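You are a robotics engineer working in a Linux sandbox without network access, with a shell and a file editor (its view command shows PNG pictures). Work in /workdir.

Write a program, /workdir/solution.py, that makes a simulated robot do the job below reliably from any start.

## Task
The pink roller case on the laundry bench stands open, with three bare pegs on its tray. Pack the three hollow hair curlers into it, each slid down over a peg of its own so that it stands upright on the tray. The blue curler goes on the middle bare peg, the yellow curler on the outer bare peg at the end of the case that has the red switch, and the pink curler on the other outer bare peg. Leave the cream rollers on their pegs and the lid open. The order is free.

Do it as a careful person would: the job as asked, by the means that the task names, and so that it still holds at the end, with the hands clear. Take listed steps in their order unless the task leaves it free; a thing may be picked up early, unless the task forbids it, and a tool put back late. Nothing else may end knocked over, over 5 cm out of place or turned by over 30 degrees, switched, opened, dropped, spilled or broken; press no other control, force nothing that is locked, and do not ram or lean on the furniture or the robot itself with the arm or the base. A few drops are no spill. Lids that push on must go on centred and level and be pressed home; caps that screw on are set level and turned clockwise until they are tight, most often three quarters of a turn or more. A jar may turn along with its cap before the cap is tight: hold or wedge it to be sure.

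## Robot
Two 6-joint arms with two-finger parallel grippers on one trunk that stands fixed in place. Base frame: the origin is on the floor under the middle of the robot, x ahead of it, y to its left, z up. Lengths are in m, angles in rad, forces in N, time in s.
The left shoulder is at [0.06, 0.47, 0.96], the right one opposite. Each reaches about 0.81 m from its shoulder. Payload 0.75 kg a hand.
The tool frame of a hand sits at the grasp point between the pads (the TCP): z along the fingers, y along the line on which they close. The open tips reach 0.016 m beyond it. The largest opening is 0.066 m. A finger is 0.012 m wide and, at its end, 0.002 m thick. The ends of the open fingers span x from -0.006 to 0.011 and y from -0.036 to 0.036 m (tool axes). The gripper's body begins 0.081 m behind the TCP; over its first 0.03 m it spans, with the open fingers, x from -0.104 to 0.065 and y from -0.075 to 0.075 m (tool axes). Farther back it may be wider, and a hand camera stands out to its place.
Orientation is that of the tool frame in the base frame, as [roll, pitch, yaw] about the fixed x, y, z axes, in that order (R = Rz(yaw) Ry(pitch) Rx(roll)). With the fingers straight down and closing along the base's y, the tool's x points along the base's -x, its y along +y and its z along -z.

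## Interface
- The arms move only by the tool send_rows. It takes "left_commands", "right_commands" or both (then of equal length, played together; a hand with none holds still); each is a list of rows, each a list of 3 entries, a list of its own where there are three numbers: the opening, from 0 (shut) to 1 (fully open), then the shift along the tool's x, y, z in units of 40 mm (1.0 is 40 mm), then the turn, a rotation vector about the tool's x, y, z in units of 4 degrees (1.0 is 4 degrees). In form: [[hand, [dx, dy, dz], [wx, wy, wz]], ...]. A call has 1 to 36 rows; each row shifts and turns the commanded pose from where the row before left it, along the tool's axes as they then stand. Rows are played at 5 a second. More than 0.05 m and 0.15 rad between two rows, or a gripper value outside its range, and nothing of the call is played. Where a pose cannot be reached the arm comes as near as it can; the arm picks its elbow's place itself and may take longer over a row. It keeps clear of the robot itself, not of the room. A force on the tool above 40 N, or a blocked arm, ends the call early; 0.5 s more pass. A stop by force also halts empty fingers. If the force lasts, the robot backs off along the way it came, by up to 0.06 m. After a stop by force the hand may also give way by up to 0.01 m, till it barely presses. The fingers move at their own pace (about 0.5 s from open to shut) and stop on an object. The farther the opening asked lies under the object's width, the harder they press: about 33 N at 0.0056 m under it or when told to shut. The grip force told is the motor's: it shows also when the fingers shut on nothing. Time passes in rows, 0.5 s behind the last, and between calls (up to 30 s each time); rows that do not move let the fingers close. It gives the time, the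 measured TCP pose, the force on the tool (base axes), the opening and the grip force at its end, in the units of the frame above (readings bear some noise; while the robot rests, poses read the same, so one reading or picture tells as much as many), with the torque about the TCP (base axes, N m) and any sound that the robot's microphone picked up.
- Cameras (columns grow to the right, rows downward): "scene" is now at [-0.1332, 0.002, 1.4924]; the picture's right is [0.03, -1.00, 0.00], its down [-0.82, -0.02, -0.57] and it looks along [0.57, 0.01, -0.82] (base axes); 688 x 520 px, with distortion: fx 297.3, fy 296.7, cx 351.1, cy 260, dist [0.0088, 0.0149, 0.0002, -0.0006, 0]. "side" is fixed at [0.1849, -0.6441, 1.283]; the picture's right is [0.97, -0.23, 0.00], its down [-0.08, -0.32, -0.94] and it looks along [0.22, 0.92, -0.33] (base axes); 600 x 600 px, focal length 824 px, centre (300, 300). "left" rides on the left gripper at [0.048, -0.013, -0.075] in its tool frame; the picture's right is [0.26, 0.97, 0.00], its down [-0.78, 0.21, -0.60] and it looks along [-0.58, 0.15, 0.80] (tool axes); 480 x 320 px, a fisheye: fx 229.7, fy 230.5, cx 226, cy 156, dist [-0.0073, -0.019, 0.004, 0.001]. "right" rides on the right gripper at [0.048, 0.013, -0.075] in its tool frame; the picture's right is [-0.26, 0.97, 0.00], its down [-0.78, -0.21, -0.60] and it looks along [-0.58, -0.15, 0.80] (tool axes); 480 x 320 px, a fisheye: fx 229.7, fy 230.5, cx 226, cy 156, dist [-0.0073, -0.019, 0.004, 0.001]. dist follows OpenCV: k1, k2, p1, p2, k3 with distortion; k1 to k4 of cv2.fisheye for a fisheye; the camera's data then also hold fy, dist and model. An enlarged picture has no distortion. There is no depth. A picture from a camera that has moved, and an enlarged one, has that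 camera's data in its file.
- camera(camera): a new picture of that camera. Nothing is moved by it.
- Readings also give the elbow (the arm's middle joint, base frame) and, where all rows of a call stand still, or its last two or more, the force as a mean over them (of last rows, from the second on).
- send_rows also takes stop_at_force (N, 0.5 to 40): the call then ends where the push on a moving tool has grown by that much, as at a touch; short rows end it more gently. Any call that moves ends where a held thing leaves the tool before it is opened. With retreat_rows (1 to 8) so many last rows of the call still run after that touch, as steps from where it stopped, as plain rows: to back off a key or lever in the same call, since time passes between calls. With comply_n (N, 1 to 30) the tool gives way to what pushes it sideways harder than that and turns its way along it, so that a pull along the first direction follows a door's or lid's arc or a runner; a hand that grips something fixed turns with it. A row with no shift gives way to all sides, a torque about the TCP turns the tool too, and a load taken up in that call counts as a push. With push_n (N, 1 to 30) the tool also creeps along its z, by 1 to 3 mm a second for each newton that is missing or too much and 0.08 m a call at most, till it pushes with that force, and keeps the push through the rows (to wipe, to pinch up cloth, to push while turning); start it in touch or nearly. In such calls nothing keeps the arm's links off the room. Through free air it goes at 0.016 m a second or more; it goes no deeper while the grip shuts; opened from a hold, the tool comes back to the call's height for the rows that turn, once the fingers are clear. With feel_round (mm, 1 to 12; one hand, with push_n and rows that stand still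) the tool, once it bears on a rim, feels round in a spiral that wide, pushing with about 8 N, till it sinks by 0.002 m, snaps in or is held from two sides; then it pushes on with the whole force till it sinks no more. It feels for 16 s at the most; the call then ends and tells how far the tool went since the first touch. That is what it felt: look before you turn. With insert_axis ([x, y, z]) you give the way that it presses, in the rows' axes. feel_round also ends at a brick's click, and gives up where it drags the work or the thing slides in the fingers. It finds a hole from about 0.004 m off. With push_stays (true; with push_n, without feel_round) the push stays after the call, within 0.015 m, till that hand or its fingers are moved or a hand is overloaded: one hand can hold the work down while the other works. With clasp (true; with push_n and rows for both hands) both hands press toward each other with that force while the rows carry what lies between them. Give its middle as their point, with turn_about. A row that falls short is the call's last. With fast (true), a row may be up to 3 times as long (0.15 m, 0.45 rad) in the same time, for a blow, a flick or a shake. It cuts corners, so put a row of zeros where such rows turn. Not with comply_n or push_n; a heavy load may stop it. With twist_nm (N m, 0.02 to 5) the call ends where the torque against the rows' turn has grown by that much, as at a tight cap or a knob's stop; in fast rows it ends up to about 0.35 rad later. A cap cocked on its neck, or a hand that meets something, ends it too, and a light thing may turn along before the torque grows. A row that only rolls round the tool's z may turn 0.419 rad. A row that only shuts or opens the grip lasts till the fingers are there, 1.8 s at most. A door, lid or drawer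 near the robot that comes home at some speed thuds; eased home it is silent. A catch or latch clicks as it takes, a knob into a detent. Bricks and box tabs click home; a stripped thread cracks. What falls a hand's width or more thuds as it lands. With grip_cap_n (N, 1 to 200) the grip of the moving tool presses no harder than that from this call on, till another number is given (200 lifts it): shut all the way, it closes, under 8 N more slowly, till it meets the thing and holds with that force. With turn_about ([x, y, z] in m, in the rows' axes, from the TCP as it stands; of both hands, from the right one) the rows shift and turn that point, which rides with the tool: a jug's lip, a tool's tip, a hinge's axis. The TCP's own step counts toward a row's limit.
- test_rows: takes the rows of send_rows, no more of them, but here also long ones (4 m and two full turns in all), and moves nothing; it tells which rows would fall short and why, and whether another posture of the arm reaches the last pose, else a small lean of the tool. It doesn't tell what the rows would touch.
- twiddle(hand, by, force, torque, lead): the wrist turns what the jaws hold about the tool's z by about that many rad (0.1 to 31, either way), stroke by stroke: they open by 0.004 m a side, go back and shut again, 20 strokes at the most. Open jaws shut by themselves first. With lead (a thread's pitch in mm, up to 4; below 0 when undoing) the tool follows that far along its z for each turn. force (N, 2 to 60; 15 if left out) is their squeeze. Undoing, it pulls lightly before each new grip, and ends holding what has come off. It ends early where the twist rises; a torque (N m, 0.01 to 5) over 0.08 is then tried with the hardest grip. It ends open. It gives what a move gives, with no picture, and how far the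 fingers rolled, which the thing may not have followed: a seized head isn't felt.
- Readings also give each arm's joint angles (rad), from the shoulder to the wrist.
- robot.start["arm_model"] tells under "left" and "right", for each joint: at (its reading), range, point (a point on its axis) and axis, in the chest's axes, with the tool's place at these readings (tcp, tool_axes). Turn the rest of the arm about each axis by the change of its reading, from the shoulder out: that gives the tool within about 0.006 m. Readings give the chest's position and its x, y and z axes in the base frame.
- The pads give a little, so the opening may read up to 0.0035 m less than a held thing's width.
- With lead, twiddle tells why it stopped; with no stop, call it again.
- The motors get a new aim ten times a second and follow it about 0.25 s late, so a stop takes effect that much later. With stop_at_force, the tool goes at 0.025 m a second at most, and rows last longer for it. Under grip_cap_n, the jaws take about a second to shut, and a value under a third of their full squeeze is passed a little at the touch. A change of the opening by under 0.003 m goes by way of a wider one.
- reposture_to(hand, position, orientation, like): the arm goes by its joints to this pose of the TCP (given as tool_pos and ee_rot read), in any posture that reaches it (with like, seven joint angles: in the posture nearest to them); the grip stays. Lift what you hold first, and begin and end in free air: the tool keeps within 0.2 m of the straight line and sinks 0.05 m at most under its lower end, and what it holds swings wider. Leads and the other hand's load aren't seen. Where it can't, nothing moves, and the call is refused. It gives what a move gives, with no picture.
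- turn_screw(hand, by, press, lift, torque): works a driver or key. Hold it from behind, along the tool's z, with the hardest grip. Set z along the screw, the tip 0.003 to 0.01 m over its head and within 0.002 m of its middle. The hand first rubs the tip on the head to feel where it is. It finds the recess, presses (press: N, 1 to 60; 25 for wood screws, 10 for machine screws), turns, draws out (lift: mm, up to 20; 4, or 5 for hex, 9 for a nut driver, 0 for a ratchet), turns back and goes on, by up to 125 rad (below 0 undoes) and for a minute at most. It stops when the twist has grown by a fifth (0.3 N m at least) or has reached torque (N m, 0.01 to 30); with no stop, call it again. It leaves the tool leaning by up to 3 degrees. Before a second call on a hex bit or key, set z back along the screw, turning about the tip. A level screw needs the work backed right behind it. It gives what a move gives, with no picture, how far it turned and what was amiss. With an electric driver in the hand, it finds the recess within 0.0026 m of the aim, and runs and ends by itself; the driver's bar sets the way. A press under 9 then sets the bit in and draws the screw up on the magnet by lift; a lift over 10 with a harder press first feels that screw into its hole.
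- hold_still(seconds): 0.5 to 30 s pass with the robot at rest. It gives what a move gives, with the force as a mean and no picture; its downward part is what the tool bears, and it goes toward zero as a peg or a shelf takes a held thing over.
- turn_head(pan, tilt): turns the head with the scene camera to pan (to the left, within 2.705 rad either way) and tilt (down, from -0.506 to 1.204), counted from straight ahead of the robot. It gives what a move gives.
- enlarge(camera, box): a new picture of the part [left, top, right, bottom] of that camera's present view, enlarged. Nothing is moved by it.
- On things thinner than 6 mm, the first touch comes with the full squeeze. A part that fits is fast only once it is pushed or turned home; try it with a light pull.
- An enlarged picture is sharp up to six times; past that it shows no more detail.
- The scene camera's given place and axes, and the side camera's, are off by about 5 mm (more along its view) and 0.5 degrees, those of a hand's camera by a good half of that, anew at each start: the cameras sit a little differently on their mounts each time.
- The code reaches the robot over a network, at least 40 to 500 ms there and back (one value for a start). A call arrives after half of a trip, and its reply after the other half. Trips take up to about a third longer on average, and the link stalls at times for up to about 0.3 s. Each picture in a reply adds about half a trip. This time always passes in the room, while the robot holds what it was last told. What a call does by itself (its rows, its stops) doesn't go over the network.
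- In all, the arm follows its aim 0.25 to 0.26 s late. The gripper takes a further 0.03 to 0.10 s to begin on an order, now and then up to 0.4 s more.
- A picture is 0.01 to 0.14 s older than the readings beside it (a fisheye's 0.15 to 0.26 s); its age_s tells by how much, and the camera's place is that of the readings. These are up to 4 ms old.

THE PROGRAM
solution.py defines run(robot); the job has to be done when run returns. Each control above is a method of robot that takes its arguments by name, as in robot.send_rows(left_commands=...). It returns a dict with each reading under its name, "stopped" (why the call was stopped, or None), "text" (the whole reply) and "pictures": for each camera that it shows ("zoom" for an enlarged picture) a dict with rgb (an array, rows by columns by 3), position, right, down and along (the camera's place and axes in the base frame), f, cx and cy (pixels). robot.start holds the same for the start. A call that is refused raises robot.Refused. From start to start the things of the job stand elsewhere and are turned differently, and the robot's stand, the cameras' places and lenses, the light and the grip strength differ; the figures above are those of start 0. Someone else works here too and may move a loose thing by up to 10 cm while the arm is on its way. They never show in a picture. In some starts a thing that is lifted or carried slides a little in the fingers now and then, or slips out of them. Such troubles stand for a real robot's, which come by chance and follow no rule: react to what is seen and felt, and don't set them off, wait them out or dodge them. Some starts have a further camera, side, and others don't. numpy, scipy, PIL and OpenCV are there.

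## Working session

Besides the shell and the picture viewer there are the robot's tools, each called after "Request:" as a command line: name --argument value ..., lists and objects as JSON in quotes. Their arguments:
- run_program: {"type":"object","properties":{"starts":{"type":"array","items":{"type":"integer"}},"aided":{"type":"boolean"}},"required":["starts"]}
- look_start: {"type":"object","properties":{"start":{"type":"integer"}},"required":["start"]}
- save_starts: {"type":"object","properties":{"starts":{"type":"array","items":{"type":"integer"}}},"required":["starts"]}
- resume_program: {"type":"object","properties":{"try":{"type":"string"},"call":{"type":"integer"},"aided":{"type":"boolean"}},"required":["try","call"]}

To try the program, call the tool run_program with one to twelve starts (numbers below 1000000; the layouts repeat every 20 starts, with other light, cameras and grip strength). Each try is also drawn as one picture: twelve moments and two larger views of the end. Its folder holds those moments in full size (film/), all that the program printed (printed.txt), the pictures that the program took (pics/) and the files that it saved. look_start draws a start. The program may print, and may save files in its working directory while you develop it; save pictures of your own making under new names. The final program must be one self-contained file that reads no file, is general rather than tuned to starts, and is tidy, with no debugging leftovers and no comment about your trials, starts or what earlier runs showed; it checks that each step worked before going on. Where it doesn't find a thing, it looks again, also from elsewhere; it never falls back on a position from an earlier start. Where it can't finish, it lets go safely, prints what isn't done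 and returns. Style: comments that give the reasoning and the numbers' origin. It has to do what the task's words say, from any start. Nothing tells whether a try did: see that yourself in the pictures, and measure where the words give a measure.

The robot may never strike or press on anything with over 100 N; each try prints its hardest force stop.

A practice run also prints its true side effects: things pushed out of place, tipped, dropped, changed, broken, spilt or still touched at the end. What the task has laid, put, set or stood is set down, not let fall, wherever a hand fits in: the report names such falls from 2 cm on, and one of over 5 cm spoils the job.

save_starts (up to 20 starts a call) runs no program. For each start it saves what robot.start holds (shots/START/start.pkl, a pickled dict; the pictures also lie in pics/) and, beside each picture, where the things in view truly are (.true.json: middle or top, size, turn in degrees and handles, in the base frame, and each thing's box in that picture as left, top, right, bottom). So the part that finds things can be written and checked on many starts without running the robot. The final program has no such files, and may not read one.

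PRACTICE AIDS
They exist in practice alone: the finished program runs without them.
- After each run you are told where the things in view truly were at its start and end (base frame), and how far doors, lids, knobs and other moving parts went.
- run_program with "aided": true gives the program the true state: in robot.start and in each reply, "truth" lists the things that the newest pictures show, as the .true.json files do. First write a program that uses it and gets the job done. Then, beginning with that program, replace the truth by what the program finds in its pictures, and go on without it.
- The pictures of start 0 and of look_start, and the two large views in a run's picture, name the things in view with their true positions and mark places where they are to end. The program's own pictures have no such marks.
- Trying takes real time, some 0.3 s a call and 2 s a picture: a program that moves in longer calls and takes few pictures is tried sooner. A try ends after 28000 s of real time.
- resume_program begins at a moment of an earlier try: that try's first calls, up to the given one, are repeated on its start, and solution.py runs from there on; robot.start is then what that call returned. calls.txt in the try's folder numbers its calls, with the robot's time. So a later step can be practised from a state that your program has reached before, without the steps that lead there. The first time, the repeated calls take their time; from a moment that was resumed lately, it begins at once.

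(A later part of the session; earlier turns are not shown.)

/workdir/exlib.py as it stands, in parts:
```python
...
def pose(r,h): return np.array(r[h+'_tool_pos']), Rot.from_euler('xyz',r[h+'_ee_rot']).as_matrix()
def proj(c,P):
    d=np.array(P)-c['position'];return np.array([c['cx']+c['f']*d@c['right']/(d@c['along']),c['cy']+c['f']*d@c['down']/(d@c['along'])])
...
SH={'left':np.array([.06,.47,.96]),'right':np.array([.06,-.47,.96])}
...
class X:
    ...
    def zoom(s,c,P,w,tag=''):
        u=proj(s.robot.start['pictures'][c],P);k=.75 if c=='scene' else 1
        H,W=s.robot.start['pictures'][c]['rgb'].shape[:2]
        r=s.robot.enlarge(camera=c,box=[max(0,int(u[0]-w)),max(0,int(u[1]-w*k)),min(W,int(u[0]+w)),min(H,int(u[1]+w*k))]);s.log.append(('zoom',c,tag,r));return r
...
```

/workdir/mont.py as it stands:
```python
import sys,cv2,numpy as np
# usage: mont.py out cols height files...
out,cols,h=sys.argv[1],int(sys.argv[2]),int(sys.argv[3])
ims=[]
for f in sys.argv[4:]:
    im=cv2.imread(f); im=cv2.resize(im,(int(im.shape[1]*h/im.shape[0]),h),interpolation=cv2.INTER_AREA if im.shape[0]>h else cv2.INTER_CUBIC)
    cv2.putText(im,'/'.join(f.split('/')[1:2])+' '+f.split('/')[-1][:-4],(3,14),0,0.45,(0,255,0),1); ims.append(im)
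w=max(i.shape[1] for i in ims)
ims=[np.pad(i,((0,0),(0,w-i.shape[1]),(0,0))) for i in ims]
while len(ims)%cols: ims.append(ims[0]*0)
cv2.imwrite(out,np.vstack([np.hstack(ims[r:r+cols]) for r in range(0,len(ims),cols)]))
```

Request:
run_program --starts '[0]' --aided true

```text
start 0: the program ran to its end; ended at 68 s after 75 calls; force stops 0; side effects: none; picture: runs/003_start0/film.png
truly, at the start (base frame, m): hair curler middle [0.357, 0.02, 0.891], turned 177.0 degrees; front left roller peg top [0.474, 0.16, 0.9], turned -90.0 degrees; hair curler middle [0.406, -0.075, 0.891], turned -163.0 degrees; front middle roller peg top [0.474, 0.09, 0.9], turned -90.0 degrees; hair curler middle [0.355, -0.025, 0.891], turned -174.0 degrees; front right roller peg top [0.474, 0.02, 0.9], turned -90.0 degrees; ultrasonic cleaning tablet middle [0.332, 0.185, 0.864], turned 180.0 degrees; ultrasonic cleaning tablet middle [0.34, 0.225, 0.864], turned 180.0 degrees; ultrasonic cleaning tablet middle [0.328, 0.27, 0.864], turned 180.0 degrees; roller set switch middle [0.414, 0.045, 0.894], turned to -0.0 degrees (shut 0.0, open 20.0); heated roller middle [0.546, 0.16, 0.929], turned -90.0 degrees; heated roller set middle [0.494, 0.09, 0.917], turned -90.0 degrees; heated roller middle [0.546, 0.09, 0.929], turned -90.0 degrees; ultrasonic cleaner start button middle [0.51, 0.344, 0.923], slid to -0.0 (shut 0.0, open 0.003); ultrasonic cleaner lid middle [0.45, 0.428, 0.97], turned to -0.0 degrees (shut 0.0, open 105.0); heated roller middle [0.546, 0.02, 0.929], turned -90.0 degrees
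truly, at the end (base frame, m): hair curler middle [0.357, 0.02, 0.891], turned 177.0 degrees; front left roller peg top [0.474, 0.16, 0.9], turned -90.0 degrees; hair curler middle [0.406, -0.075, 0.891], turned -163.0 degrees; front middle roller peg top [0.474, 0.09, 0.9], turned -90.0 degrees; hair curler middle [0.355, -0.025, 0.891], turned -174.0 degrees; front right roller peg top [0.474, 0.02, 0.9], turned -90.0 degrees; roller set switch middle [0.414, 0.045, 0.894], turned to -0.0 degrees (shut 0.0, open 20.0); heated roller set middle [0.494, 0.09, 0.917], turned -90.0 degrees; heated roller middle [0.546, 0.02, 0.929], turned -90.0 degrees; ultrasonic cleaning tablet middle [0.332, 0.185, 0.864], turned 180.0 degrees; heated roller middle [0.546, 0.09, 0.929], turned -90.0 degrees; ultrasonic cleaner lid middle [0.45, 0.428, 0.97], turned to -0.0 degrees (shut 0.0, open 105.0); ultrasonic cleaning tablet middle [0.34, 0.225, 0.864], turned 180.0 degrees; heated roller middle [0.546, 0.16, 0.929], turned -90.0 degrees; ultrasonic cleaning tablet middle [0.328, 0.27, 0.864], turned 180.0 degrees; ultrasonic cleaner middle [0.45, 0.415, 0.912], turned 0.0 degrees
truly, parts that move: roller set switch turns from 0 (shut) to 20 (open) degrees: -0 at the start, -0 to -0 on the way, -0 at the end; ultrasonic cleaner start button slides from 0 (shut) to 3 (open) mm: -0 at the start, -0 to -0 on the way, -0 at the end; ultrasonic cleaner lid turns from 0 (shut) to 105 (open) degrees: -0 at the start, -0 to -0 on the way, -0 at the end; roller set lid turns from 0 (shut) to 115 (open) degrees: 115 at the start, 115 to 115 on the way, 115 at the end
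2, -5.7] 0.066 0.2  
 left [0.474 0.09  1.02 ] err [-0.5  1.5  1.3] [-0.  -0.2  0.1] F [-17.5, 16.7, -9.1] 0.066 0.0  
 left [0.474 0.09  1.02 ] err [  1.5  -0.4 -13.1] [1.  1.1 0.2] F [13.7, -12.6, 1.1] 0.066 0.1  
 left [0.474 0.09  1.02 ] err [-1.9  1.9  1.8] [-0.  -0.1  0.2] F [-13.5, 11.9, -6.0] 0.066 0.1  
 left [0.36 0.02 1.  ] err [  1.7  -0.4 -13.9] [1.5 1.  0.1] F [11.2, -17.3, 2.3] 0.066 0.0  
 left [ 0.4  -0.06  1.  ] err [-0.2  1.7  0.2] [ 0.2 -0.2  0.3] F [-12.8, 20.5, -5.9] 0.066 0.2  
 left [0.42 0.09 1.03] err [  2.2  -3.8 -11.1] [0.8 0.6 0.1] F [11.8, -15.1, 2.2] 0.066 0.1  
 left [0.422 0.09  1.03 ] err [  0.7  -2.2 -11.6] [1.  0.8 0.2] F [4.5, -6.4, -2.7] 0.066 0.1  
 left [0.424 0.09  1.03 ] err [ -0.2  -0.7 -11.3] [1.1 0.7 0.3] F [4.2, -5.9, -1.4] 0.066 0.1  
 left [0.428 0.09  1.03 ] err [-1.9  0.1 -9.1] [0.9 0.6 0.2] F [-5.7, 5.4, -7.1] 0.066 0.1  
 left [0.42 0.09 1.03] err [  1.9  -0.2 -12.8] [1.1 0.9 0.4] F [14.1, -14.5, 3.2] 0.066 0.1  
 left [0.412 0.09  1.03 ] err [  1.2  -0.8 -12. ] [1.1 0.9 0.4] F [12.3, -14.7, 3.4] 0.066 0.0  
 left [0.42 0.09 1.03] err [ -2.7   2.  -10. ] [1.1 0.7 0.4] F [-5.1, 4.3, -4.7] 0.066 0.1  
 left [0.42  0.098 1.03 ] err [ -0.4  -0.8 -11.3] [1.1 0.8 0.3] F [11.7, -14.7, 2.6] 0.066 0.0  
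 left [0.42 0.09 1.03] err [-0.9  3.  -4.8] [0.5 0.3 0.3] F [-6.3, 8.8, -6.6] 0.066 0.1  
 left [0.42  0.082 1.03 ] err [-0.7  3.   1.4] [-0.1 -0.   0.3] F [-10.0, 14.0, -6.7] 0.066 0.1  
 left [0.42 0.09 1.03] err [-0.8 -1.4 -4.9] [0.5 0.3 0.4] F [6.6, -10.6, 4.8] 0.066 0.1  
 left [0.42  0.09  1.038] err [ -1.1   0.4 -12.7] [1.1 0.7 0.3] F [-3.3, 3.2, -8.6] 0.066 0.1  
 left [0.42 0.09 1.03] err [-0.6 -0.5 -5.6] [0.6 0.5 0.1] F [8.2, -11.0, 5.8] 0.066 0.0  
 left [0.42  0.09  1.022] err [-0.5 -0.6 -2.8] [0.4 0.4 0.1] F [7.1, -9.3, 5.4] 0.066 0.1  
 left [0.42 0.09 1.03] err [-1.1  0.7 -9.1] [0.8 0.6 0.4] F [-5.0, 5.8, -7.6] 0.066 0.1  
 left [0.3  0.35 1.1 ] err [ 3.1 -0.3 -2.4] [-0.4  0.1  0. ] F [10.5, -5.3, 5.7] 0.066 0.0  
 right [ 0.36 -0.1   1.03] err [-2.4 -2.4  1. ] [-0.   0.4 -0.2] F [-10.5, -14.0, -4.9] 0.066 0.1  
 right [0.4  0.   1.03] err [-0.5 -1.4  2.3] [ 0.2  0.1 -0. ] F [-12.0, -20.4, -8.1] 0.066 0.1  
 right [0.474 0.02  1.02 ] err [-1.8  2.   2.1] [ 0.1  0.1 -0.1] F [-22.6, -25.5, -12.0] 0.066 0.1  
 right [0.474 0.09  1.02 ] err [-0.8 -0.6  1.3] [-0.3  0.3 -0.1] F [-19.3, -26.4, -6.4] 0.066 0.1  
 right [0.36 0.02 1.  ] err [  3.    3.4 -14.4] [-1.2  0.7  0.2] F [13.6, 19.5, 0.0] 0.066 0.0
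```

```bash
cd /workdir; head -12 runs/003_start0/printed.txt; ls runs/003_start0; cat > grid.py <<'EOF'
from exlib import *
import cv2
L=pickle.load(open('runs/003_start0/log.pkl','rb'))
ims=[]
for i,(k,c,tag,r) in enumerate(L):
    if k=='move': last=r
    if k=='zoom':
        pic=r['pictures']['zoom'];p,R=pose(last,'right');S=1.5
        im=(255*(pic['rgb'][:,:,::-1]/255.)**0.55).astype(np.uint8);im=cv2.resize(im,None,fx=S,fy=S)
        ax=0 if tag=='hand0' else 1
        def U(a,z): return tuple((proj(pic,p+R[:,ax]*a+R[:,2]*z)*S).astype(int).tolist())
        for a in range(-120,121,20):
            cv2.line(im,U(a/1e3,.02),U(a/1e3,-.2),(0,200,0) if a else (0,0,255),1);cv2.putText(im,str(a),U(a/1e3,.03),0,.4,(0,0,255),1)
        for z in range(-200,21,20):
            cv2.line(im,U(-.12,z/1e3),U(.12,z/1e3),(0,200,0) if z else (0,0,255),1);cv2.putText(im,str(z),U(.12,z/1e3),0,.4,(0,0,255),1)
        ims.append(im[:800])
cv2.imwrite('v/a.png',np.hstack(ims[:2]));cv2.imwrite('v/c.png',ims[2])
EOF
python3 grid.py; P=runs/003_start0/pics; python3 mont.py v/b.png 4 320 $(ls $P/*_left.png | sed -n '2,7p;8,11p;13,15p') $(ls $P/*_right.png | sed -n '3,5p')
```

```text
 left [0.3  0.4  1.12] err [ 1.5 -3.9 -1.6] [-0.5  0.3 -0.1] F [10.1, -2.9, 7.2] 0.066 0.1  
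 right [ 0.315 -0.121  1.033] err [-1.4 -0.6  2.4] [ 0.6 -0.   0.3] F [-13.5, -19.7, -10.0] 0.066 0.0  
 right [ 0.315 -0.121  1.033] err [-0.7 -0.5  2.7] [ 0.4 -0.1 -0.3] F [-14.0, -20.0, -9.8] 0.066 0.1  
 right [ 0.315 -0.121  1.033] err [-0.4 -0.3  2.8] [ 0.3 -0.2  0.1] F [-7.3, -11.2, -4.6] 0.0289 0.1  
 right [ 0.3 -0.3  1.1] err [ 2.1  2.1 -2.3] [-0.2  0.7  0.6] F [11.3, 9.0, 8.5] 0.066 0.1  
 left [0.36 0.22 1.05] err [-0.6  0.8  6.3] [-0.4 -0.4  0.5] F [1.8, 0.0, 6.8] 0.066 0.1  
 left [0.42 0.2  1.02] err [-4.8  0.7 -0.5] [-0.1  0.2 -0.1] F [-10.8, 7.1, -3.1] 0.066 0.1  
 left [0.474 0.16  1.02 ] err [-3.8  0.5  1.4] [-0.3  0.  -0.2] F [-13.9, 8.7, -4.8] 0.066 0.1  
 left [0.474 0.09  1.02 ] err [-0.6  2.6  0.9] [0.2 0.2 0.4] F [-13.9, 13.7, -5.8] 0.066 0.0  
 left [0.474 0.02  1.02 ] err [-0.4  1.1  0.4] [0.1 0.2 0.3] F [-9.7, 10.9, -1.9] 0.066 0.0  
 left [0.474 0.09  1.02 ] err [ -0.4  -0.5 -16.1] [0.9 1.4 0. ] F [15.5, -15.6, 3.4] 0.066 0.1  
 left [0.474 0.09  1.02 ] err [-2.   1.9 -5.5] [0.2 0.6 0. ] F [-9.2, 10.9, -6.4] 0.066 0.1  
calls.txt
film
film.png
log.pkl
pics
printed.txt
solution.py
```

View /workdir/v/a.png

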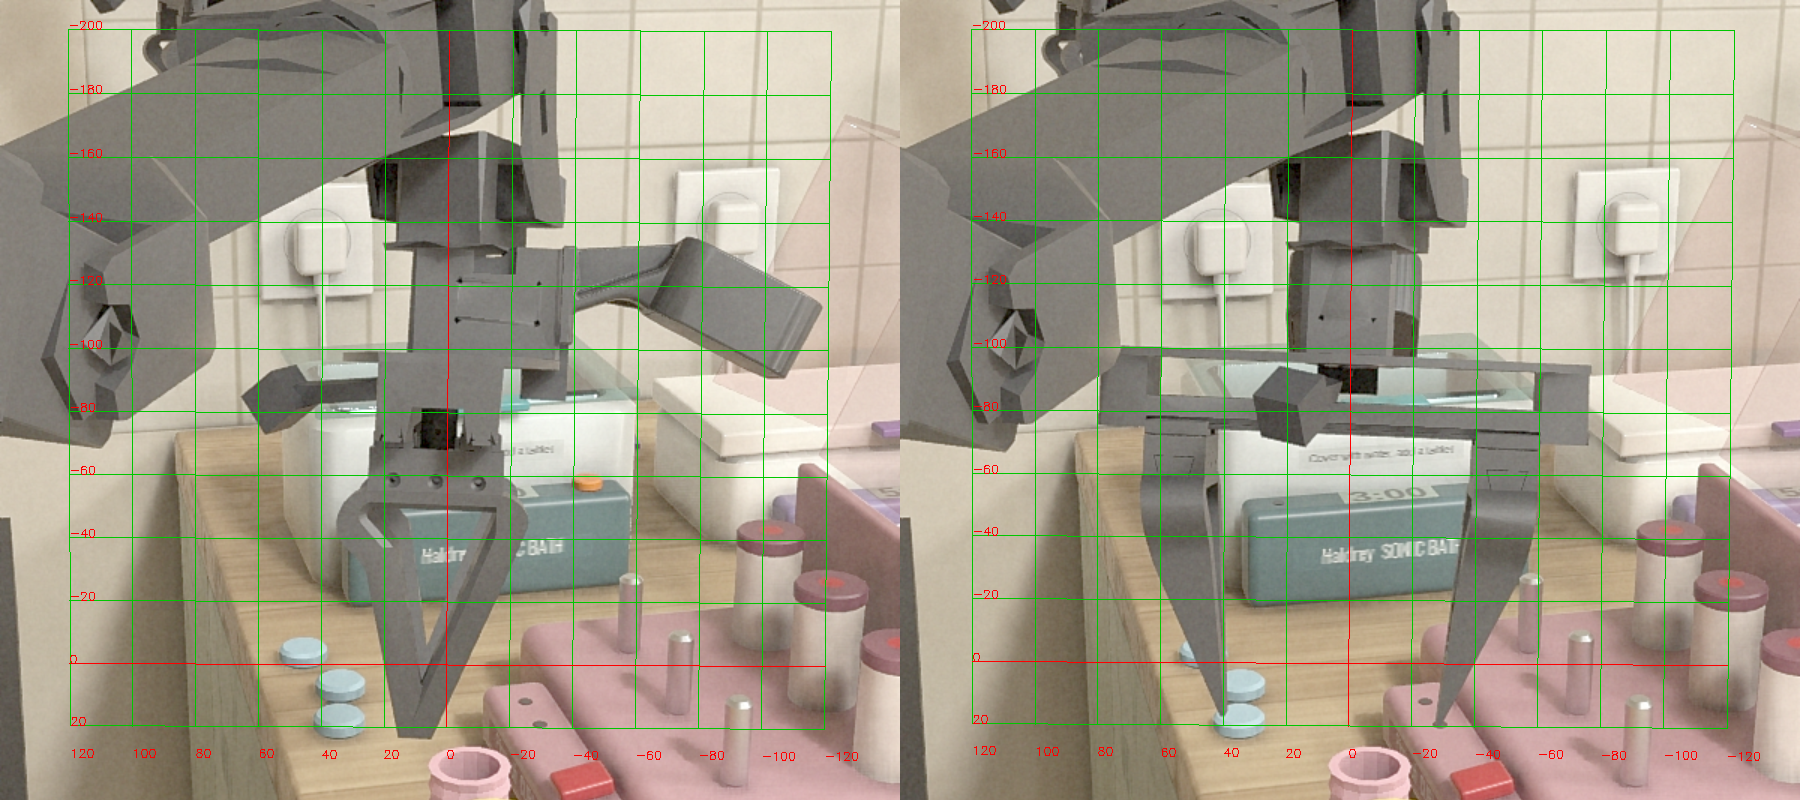

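View /workdir/v/b.png

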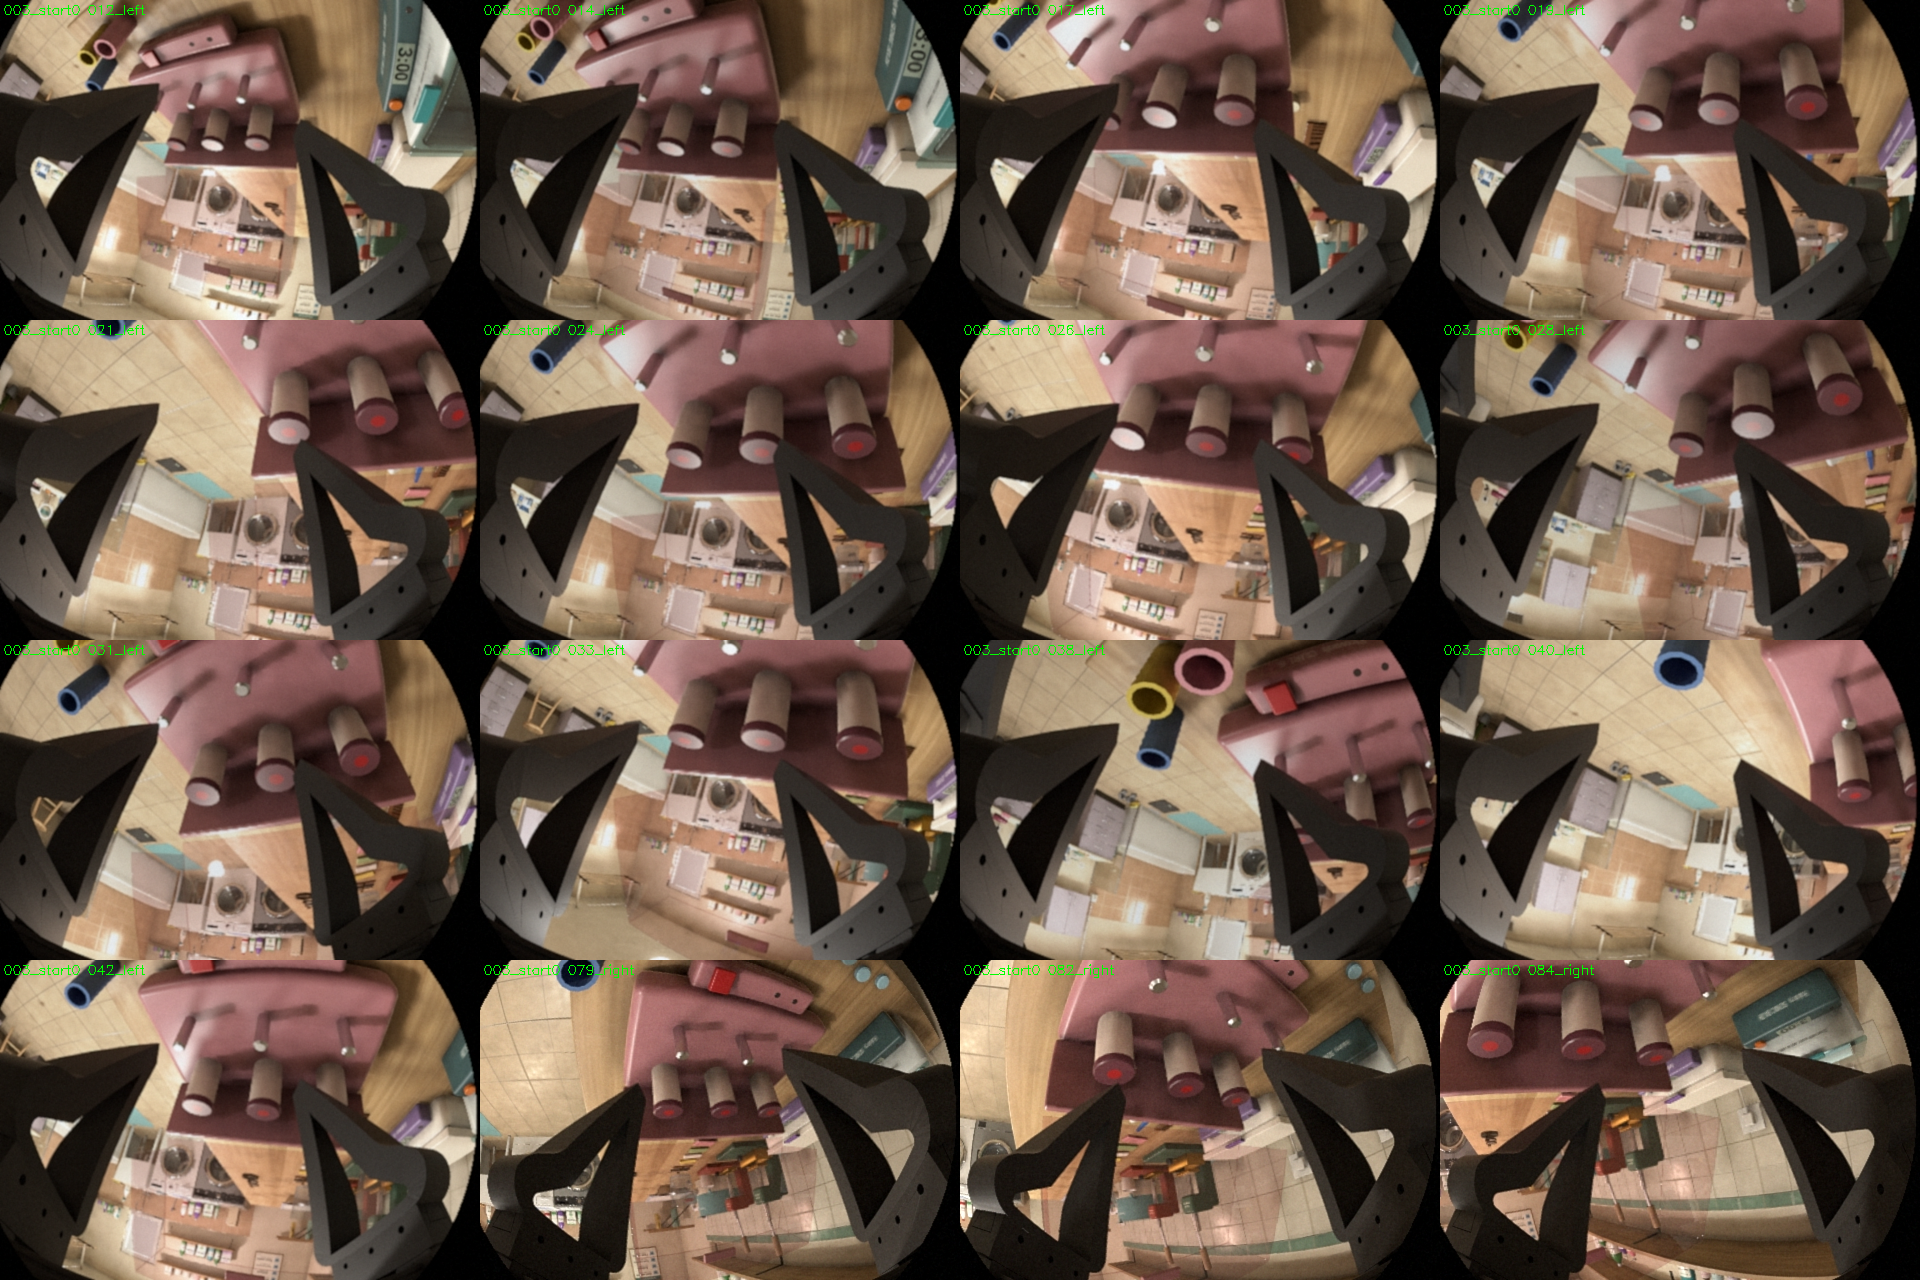

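```bash
cd /workdir; cat > kin.py <<'EOF'
from exlib import *
J=[0,1,3,4,5,6]
class Kin:
    def __init__(s,start,h):
        m=start['arm_model'][h];C=np.array(start['chest axes']).T;c=np.array(start['chest position'])
        s.at=np.array(m['at'])[J];s.pt=np.array(m['point'])[J]@C.T+c;s.ax=np.array(m['axis'])[J]@C.T
        s.ax/=np.linalg.norm(s.ax,axis=1)[:,None]
        s.p=C@m['tcp']+c;s.R=Rot.from_matrix(C@np.array(m['tool_axes']).T).as_matrix()
    def fk(s,q):
        R=np.eye(3);t=np.zeros(3);A=[];P=[]
        for i in range(6):
            A.append(R@s.ax[i]);P.append(R@s.pt[i]+t)
            r=Rot.from_rotvec(s.ax[i]*(q[i]-s.at[i])).as_matrix();t=t+R@(s.pt[i]-r@s.pt[i]);R=R@r
        p=R@s.p+t;A=np.array(A);P=np.array(P)
        return p,R@s.R,np.vstack([np.cross(A,p-P).T,A.T])
    def ik(s,p,R,q):
        q=np.array(q,float)
        for i in range(20):
            p0,R0,Jm=s.fk(q);q+=np.linalg.solve(Jm,np.r_[p-p0,Rot.from_matrix(R@R0.T).as_rotvec()])
        return q
if __name__=='__main__':
    import sys
    L=pickle.load(open(sys.argv[1],'rb'));st=L[0][3];K={h:Kin(st,h) for h in SH}
    np.set_printoptions(suppress=True,linewidth=200,precision=1,formatter={'float':lambda v:'%6.1f'%v})
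    last={h:np.array(st[h+'_joint angles'])[J] for h in SH}
    for k,h,c,r in L:
        if k!='move':continue
        q=np.array(r[h+'_joint angles'])[J];p,R=pose(r,h);pf,Rf,_=K[h].fk(q)
        qm=K[h].ik(p,R,q);qc=K[h].ik(*c,q)
        print(h[0],'fk',(pf-p)*1e3,'dq',(qm-last[h])*1e3,'cmd-meas',(qc-qm)*1e3,'elb %.2f'%q[2]);last[h]=qm
EOF
python3 kin.py runs/003_start0/log.pkl
```

```text
l fk [   0.3   -0.2    0.2] dq [-579.9 -431.1  316.8    4.4  116.0 -581.2] cmd-meas [  -5.0   -8.6    2.0  -10.5    4.5   -5.1] elb 1.71
r fk [  -0.1   -0.3    0.6] dq [ -60.6  228.0 -195.7 -106.7  242.7  155.2] cmd-meas [  -0.3   12.4  -10.1   -4.0    6.9    4.6] elb 1.02
r fk [  -0.2    0.2   -0.5] dq [  -0.7    5.0   -8.4   -2.0    7.2 -1561.8] cmd-meas [   0.6    7.4   -1.5   -2.9    0.0   -4.5] elb 1.01
r fk [   0.2   -0.3    0.1] dq [   0.8    0.7   -1.4   -2.6   -0.2   -6.0] cmd-meas [  -0.2    6.7   -0.1   -0.3    0.2    1.5] elb 1.01
r fk [   0.2   -0.4   -0.2] dq [-372.6 -664.2  647.6  115.8 -261.2  972.2] cmd-meas [   0.9  -16.5    8.7   -3.9   -4.1   11.1] elb 1.66
l fk [   0.2   -0.3   -0.0] dq [ 402.7   99.6  209.8   -9.1 -854.7 -278.7] cmd-meas [  -1.3   11.4    6.6    4.7   -7.6  -11.9] elb 1.92
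l fk [   0.1   -0.4    0.0] dq [ -48.0  209.7 -104.7    6.6  -93.0   -9.3] cmd-meas [  -4.6   12.4  -16.0   -1.8    2.0   -2.7] elb 1.82
l fk [   0.4    0.0    0.8] dq [  -3.7  216.1 -283.9    4.9   62.8   -6.3] cmd-meas [  -1.6   13.6  -15.5   -6.7    5.3    3.6] elb 1.53
l fk [   0.0   -0.3    0.4] dq [  96.6  164.1 -242.5  -10.1   87.4    9.3] cmd-meas [   1.7    4.9   -2.8    3.3   -7.8   -5.6] elb 1.29
l fk [   0.1   -0.5   -0.6] dq [  86.2  205.2 -331.0    0.7  123.8    0.4] cmd-meas [  -0.0    2.0   -0.9    2.6   -4.7   -5.9] elb 0.96
l fk [  -0.3   -0.8    0.5] dq [ -84.9 -176.3  335.3    7.9 -133.0   -6.7] cmd-meas [   0.4  -23.9   -7.0   -5.3    1.4    0.8] elb 1.29
l fk [   0.4   -0.0    0.1] dq [  71.4   -0.0  -29.4 -240.7   60.5  497.5] cmd-meas [   1.7    3.0  -19.7   -5.6    7.8    0.2] elb 1.27
l fk [   0.3   -0.1    0.5] dq [-143.1   -0.6   -8.5  478.1    7.1 -996.4] cmd-meas [  -0.7    3.5  -11.0   -1.8    0.6    2.6] elb 1.26
l fk [   0.1   -0.3    0.3] dq [  71.3  171.1 -355.7 -244.4  385.5  500.1] cmd-meas [   0.8    8.4  -10.4    1.7    4.2   -0.5] elb 0.90
l fk [  -0.8   -0.6   -0.4] dq [   0.6 -292.1  673.6   -4.4 -876.5    7.4] cmd-meas [   0.2  -24.8    3.7    5.9   -5.3   -7.8] elb 1.58
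l fk [  -0.5   -0.5    0.2] dq [   0.9   86.4 -275.4    3.0  422.9   -3.0] cmd-meas [  -0.7   11.2  -11.7    3.0    1.9   -4.9] elb 1.30
l fk [   0.1   -0.2    0.2] dq [ 237.7  -23.0  144.7    2.0  -88.8   -3.9] cmd-meas [   1.9  -30.2    8.8    0.9  -10.2   -0.8] elb 1.45
l fk [  -0.1   -0.6   -0.0] dq [  20.9  247.4 -407.7   -9.1   43.4    8.7] cmd-meas [  -1.3    5.5   -8.0   10.1    0.6   -9.6] elb 1.04
l fk [  -0.1   -0.7   -0.0] dq [-108.3 -297.7  377.3 -242.0   78.3  509.3] cmd-meas [  -1.9  -29.4   10.8    2.0    0.6   -3.8] elb 1.42
l fk [  -0.6   -0.5    0.4] dq [  -2.6   -0.1    0.5    0.5    3.9   -0.8] cmd-meas [  -2.9  -25.0    3.9    3.7   -2.3   -7.7] elb 1.42
l fk [   0.2   -0.2    0.1] dq [  -3.3   -1.2    0.8   -0.4    0.6   -2.8] cmd-meas [  -3.2  -19.4   -3.2    6.2   -1.9   -9.6] elb 1.42
l fk [   0.5    0.1   -0.3] dq [  -5.6   -0.2   -6.2    4.1    1.2   -8.4] cmd-meas [  -4.7  -10.4   -9.8    6.5   -0.8  -10.6] elb 1.41
l fk [   0.2   -0.3    0.1] dq [   8.1   -2.8   14.6   -5.5   -2.8   14.2] cmd-meas [   1.5  -25.1    1.0    3.2   -2.3   -6.1] elb 1.42
l fk [   0.1    0.2    0.1] dq [  16.5  -17.3   22.6   -8.9   -0.9   20.5] cmd-meas [  -0.5  -24.9    3.0    3.4   -5.0   -7.5] elb 1.45
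l fk [   0.4   -0.2    0.2] dq [ -11.0   -1.2   -4.0    4.4   -0.3  -13.1] cmd-meas [  -4.1   -6.6  -17.6    7.8   -1.0  -13.5] elb 1.44
l fk [   0.6   -0.1    0.8] dq [ -12.3   -8.0   15.7    6.4  -10.1  -14.5] cmd-meas [  -3.6  -19.8   -2.8    6.1   -2.8  -10.0] elb 1.46
l fk [   0.2   -0.3    0.3] dq [   6.9   -0.3  -17.5   -2.4    6.1    7.3] cmd-meas [   1.3    1.7  -15.7    3.8    3.0   -6.3] elb 1.44
l fk [   0.1   -0.0   -0.1] dq [  10.5   12.9  -36.2   -1.7   13.6    7.7] cmd-meas [   2.2   10.5  -11.1    1.1    1.7   -3.8] elb 1.41
l fk [   0.2   -0.5    0.2] dq [  -3.7   -0.4   18.4   -2.4   -6.1    0.2] cmd-meas [  -5.6  -10.7    2.0    7.9   -4.6  -14.2] elb 1.42
l fk [  -0.1   -0.2   -0.2] dq [  -2.4    1.0   -5.7    4.8   15.2  -10.1] cmd-meas [  -3.1  -14.4  -15.2    7.1    5.0  -11.5] elb 1.42
l fk [  -0.0   -0.7    0.5] dq [  -0.9   -1.4    7.4    1.6  -15.0   -0.3] cmd-meas [  -2.2  -10.3    0.4    1.5   -4.8   -3.7] elb 1.42
l fk [   0.4   -0.4    0.5] dq [  -0.2    0.2   18.5   -3.3  -22.6    7.3] cmd-meas [  -2.0   -7.2    3.9    0.5   -6.7   -3.4] elb 1.44
l fk [   0.4   -0.2    0.1] dq [   0.9   -0.0   -7.9   -2.1   17.5    2.0] cmd-meas [  -2.9  -10.5  -10.2    6.9    0.3  -13.0] elb 1.44
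l fk [   0.3   -0.1    0.2] dq [-440.5 -548.5  309.5  264.3  686.5  -72.9] cmd-meas [   9.1   -7.8   -1.0   -6.8    9.9    8.0] elb 1.75
r fk [   0.5   -0.6    0.3] dq [ 273.2  353.4 -156.3   -0.0 -552.9 -602.4] cmd-meas [   0.9    8.6   -7.3   -4.3   -6.4   -2.9] elb 1.50
r fk [   0.3   -0.7   -0.4] dq [ 124.3  295.8 -395.6 -230.5  -32.8  468.8] cmd-meas [   1.6    7.1   -4.0   -3.6   -1.1    2.0] elb 1.11
r fk [   0.0   -0.3   -0.1] dq [-139.6  287.9 -464.3  226.4  129.0 -465.8] cmd-meas [  -4.1   -4.9   16.1   -0.2  -10.7   -5.8] elb 0.64
r fk [   0.2   -0.4   -0.5] dq [  61.7   64.6  -13.9   -2.1 -303.6   -1.5] cmd-meas [  -0.8   -4.2   16.2    1.9  -20.4   -4.3] elb 0.63
r fk [   0.2   -0.4    0.3] dq [  84.3 -350.1  622.4    4.3    5.7  -10.3] cmd-meas [   2.0  -38.3   21.3   -2.3   -7.7    5.9] elb 1.25
```

```bash
cd /workdir; cat > meas.py <<'EOF'
import json,numpy as np,cv2
from scipy.optimize import least_squares
from scipy.spatial.transform import Rotation as Rot
def load(n):
    c=json.load(open(f'runs/002_start0/pics/{n}_zoom.json'));c['im']=cv2.imread(f'runs/002_start0/pics/{n}_zoom.png');return c
def proj(c,x,P):
    R=Rot.from_rotvec(x[3:6]).as_matrix()@np.column_stack([c['right'],c['down'],c['along']])
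    d=(np.atleast_2d(P)-c['position']-x[:3])@R;return d[:,:2]/d[:,2:]*c['f']+[c['cx'],c['cy']]
O=np.array([.474,.09,.9])
c=load('007');im=c['im'].astype(float)
m=((im[...,2]>1.0*150)&(im[...,1]<0.35*im[...,2])).astype(np.uint8)
n,l,st,ce=cv2.connectedComponentsWithStats(m);print(st,ce)
dots=np.array(sorted([tuple(ce[i]) for i in range(1,n) if st[i,4]>100 and ce[i,1]<150]))+.5
P=O+np.array([[.072,.07,.058],[.072,0,.058],[.072,-.07,.058]])
P=np.vstack([P,[[.357,.02,.922],[.355,-.025,.922]]]);U=np.vstack([dots,[[502.5,446],[608.5,451.5]]])
s=least_squares(lambda x:np.r_[(proj(c,x,P)-U).ravel(),x[:3]/.006,x[3:]/.01],np.zeros(6));print(s.x,s.fun);x=s.x
S=2.5;v=cv2.resize(c['im'],None,fx=S,fy=S,interpolation=cv2.INTER_CUBIC)
def poly(v,c,x,P,col=(0,255,0)): cv2.polylines(v,[np.round((proj(c,x,O+np.array(P))*S-.5)*16).astype(np.int32)],True,col,1,cv2.LINE_AA,4)
def circ(cx,cy,z,r): a=np.linspace(0,6.283,40);return np.c_[cx+r*np.cos(a),cy+r*np.sin(a),a*0+z]
def rect(x0,x1,y0,y1,z): return [[x0,y0,z],[x1,y0,z],[x1,y1,z],[x0,y1,z]]
def draw(v,c,x):
  for y in(-.07,0,.07):
    for P in [circ(0,y,0.002,.0058),circ(0,y,.04,.0038),circ(0,y,.038,.0058),circ(.072,y,0,.016),circ(.072,y,.051,.017),circ(.072,y,.0575,.017),circ(.072,y,.058,.006)]:poly(v,c,x,P)
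  for P in [rect(-.046,.116,-.12,.12,0),rect(-.046,.116,-.12,.12,-.04),rect(.106,.116,-.12,.12,.075),rect(-.076,-.046,-.065,.065,-.01),rect(-.076,-.046,-.065,.065,-.04),rect(-.071,-.049,-.054,-.036,-.002)]:poly(v,c,x,P,(255,255,0))
  for p in [(.357,.02),(.355,-.025),(.406,-.075)]:
    for z,r in [(.022,.017),(.022,.013),(-.04,.017)]:poly(v,c,x,circ(p[0]-O[0],p[1]-O[1],z,r))
draw(v,c,x);cv2.imwrite('v/a.png',v)
def hit(c,x,u,z):
    R=Rot.from_rotvec(x[3:6]).as_matrix()@np.column_stack([c['right'],c['down'],c['along']]);d=R@[(u[0]-c['cx'])/c['f'],(u[1]-c['cy'])/c['f'],1];p=c['position']+x[:3];return p+d*(z-p[2])/d[2]-O
c8=load('008');print('bench corner',hit(c8,x,(1229-693,440),.86),hit(c8,x,(1184-693,2),.86))
c=load('015')
P=O+np.array([[.072,.07,.058],[.072,0,.058],[.072,-.07,.058],[0,0,.04],[0,-.07,.04]]);U=np.array([[332,324],[385,370],[447,424],[251.5,414.5],[303,473]])
s=least_squares(lambda x:np.r_[(proj(c,x,P)-U).ravel(),x[:3]/.006,x[3:]/.01],np.zeros(6));print(s.x,s.fun);x=s.x
S=3.5;v=cv2.resize(c['im'],None,fx=S,fy=S,interpolation=cv2.INTER_CUBIC);draw(v,c,x);cv2.imwrite('v/b.png',v[850:,400:])
EOF
python3 meas.py
```

```text
[[     0      0    688    516 352718]
 [   197     70     24     15    281]
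 [   347     72     23     14    259]
 [   497     74     22     14    240]
 [   427    361     41     44   1510]] [[343.04816312 257.36531734]
 [208.113879    77.21708185]
 [357.74517375  78.59073359]
 [507.61666667  80.15833333]
 [445.70993377 381.38344371]]
[ 0.0048752   0.00472622  0.0032681   0.00283907  0.01080077 -0.00573932] [-1.13392461  0.20010138  0.19748747  0.40713273  1.64271494  0.42392284
 -1.08426929 -0.30135833  0.38629083 -0.70095913  0.81253253  0.7877034
  0.54468301  0.28390712  1.08007673 -0.57393232]
bench corner [-0.17024657 -0.18878176 -0.04      ] [ 0.1030548  -0.18326926 -0.04      ]
[ 0.00306692  0.00379276 -0.00165123 -0.00129708 -0.00089452  0.00508331] [-0.28279467 -0.12951385 -0.16941172  0.21670435 -0.41263536  0.10506304
  0.4062343   0.06548546  0.45565749 -0.25096719  0.51115269  0.6321266
 -0.27520555 -0.12970796 -0.08945179  0.50833135]
```

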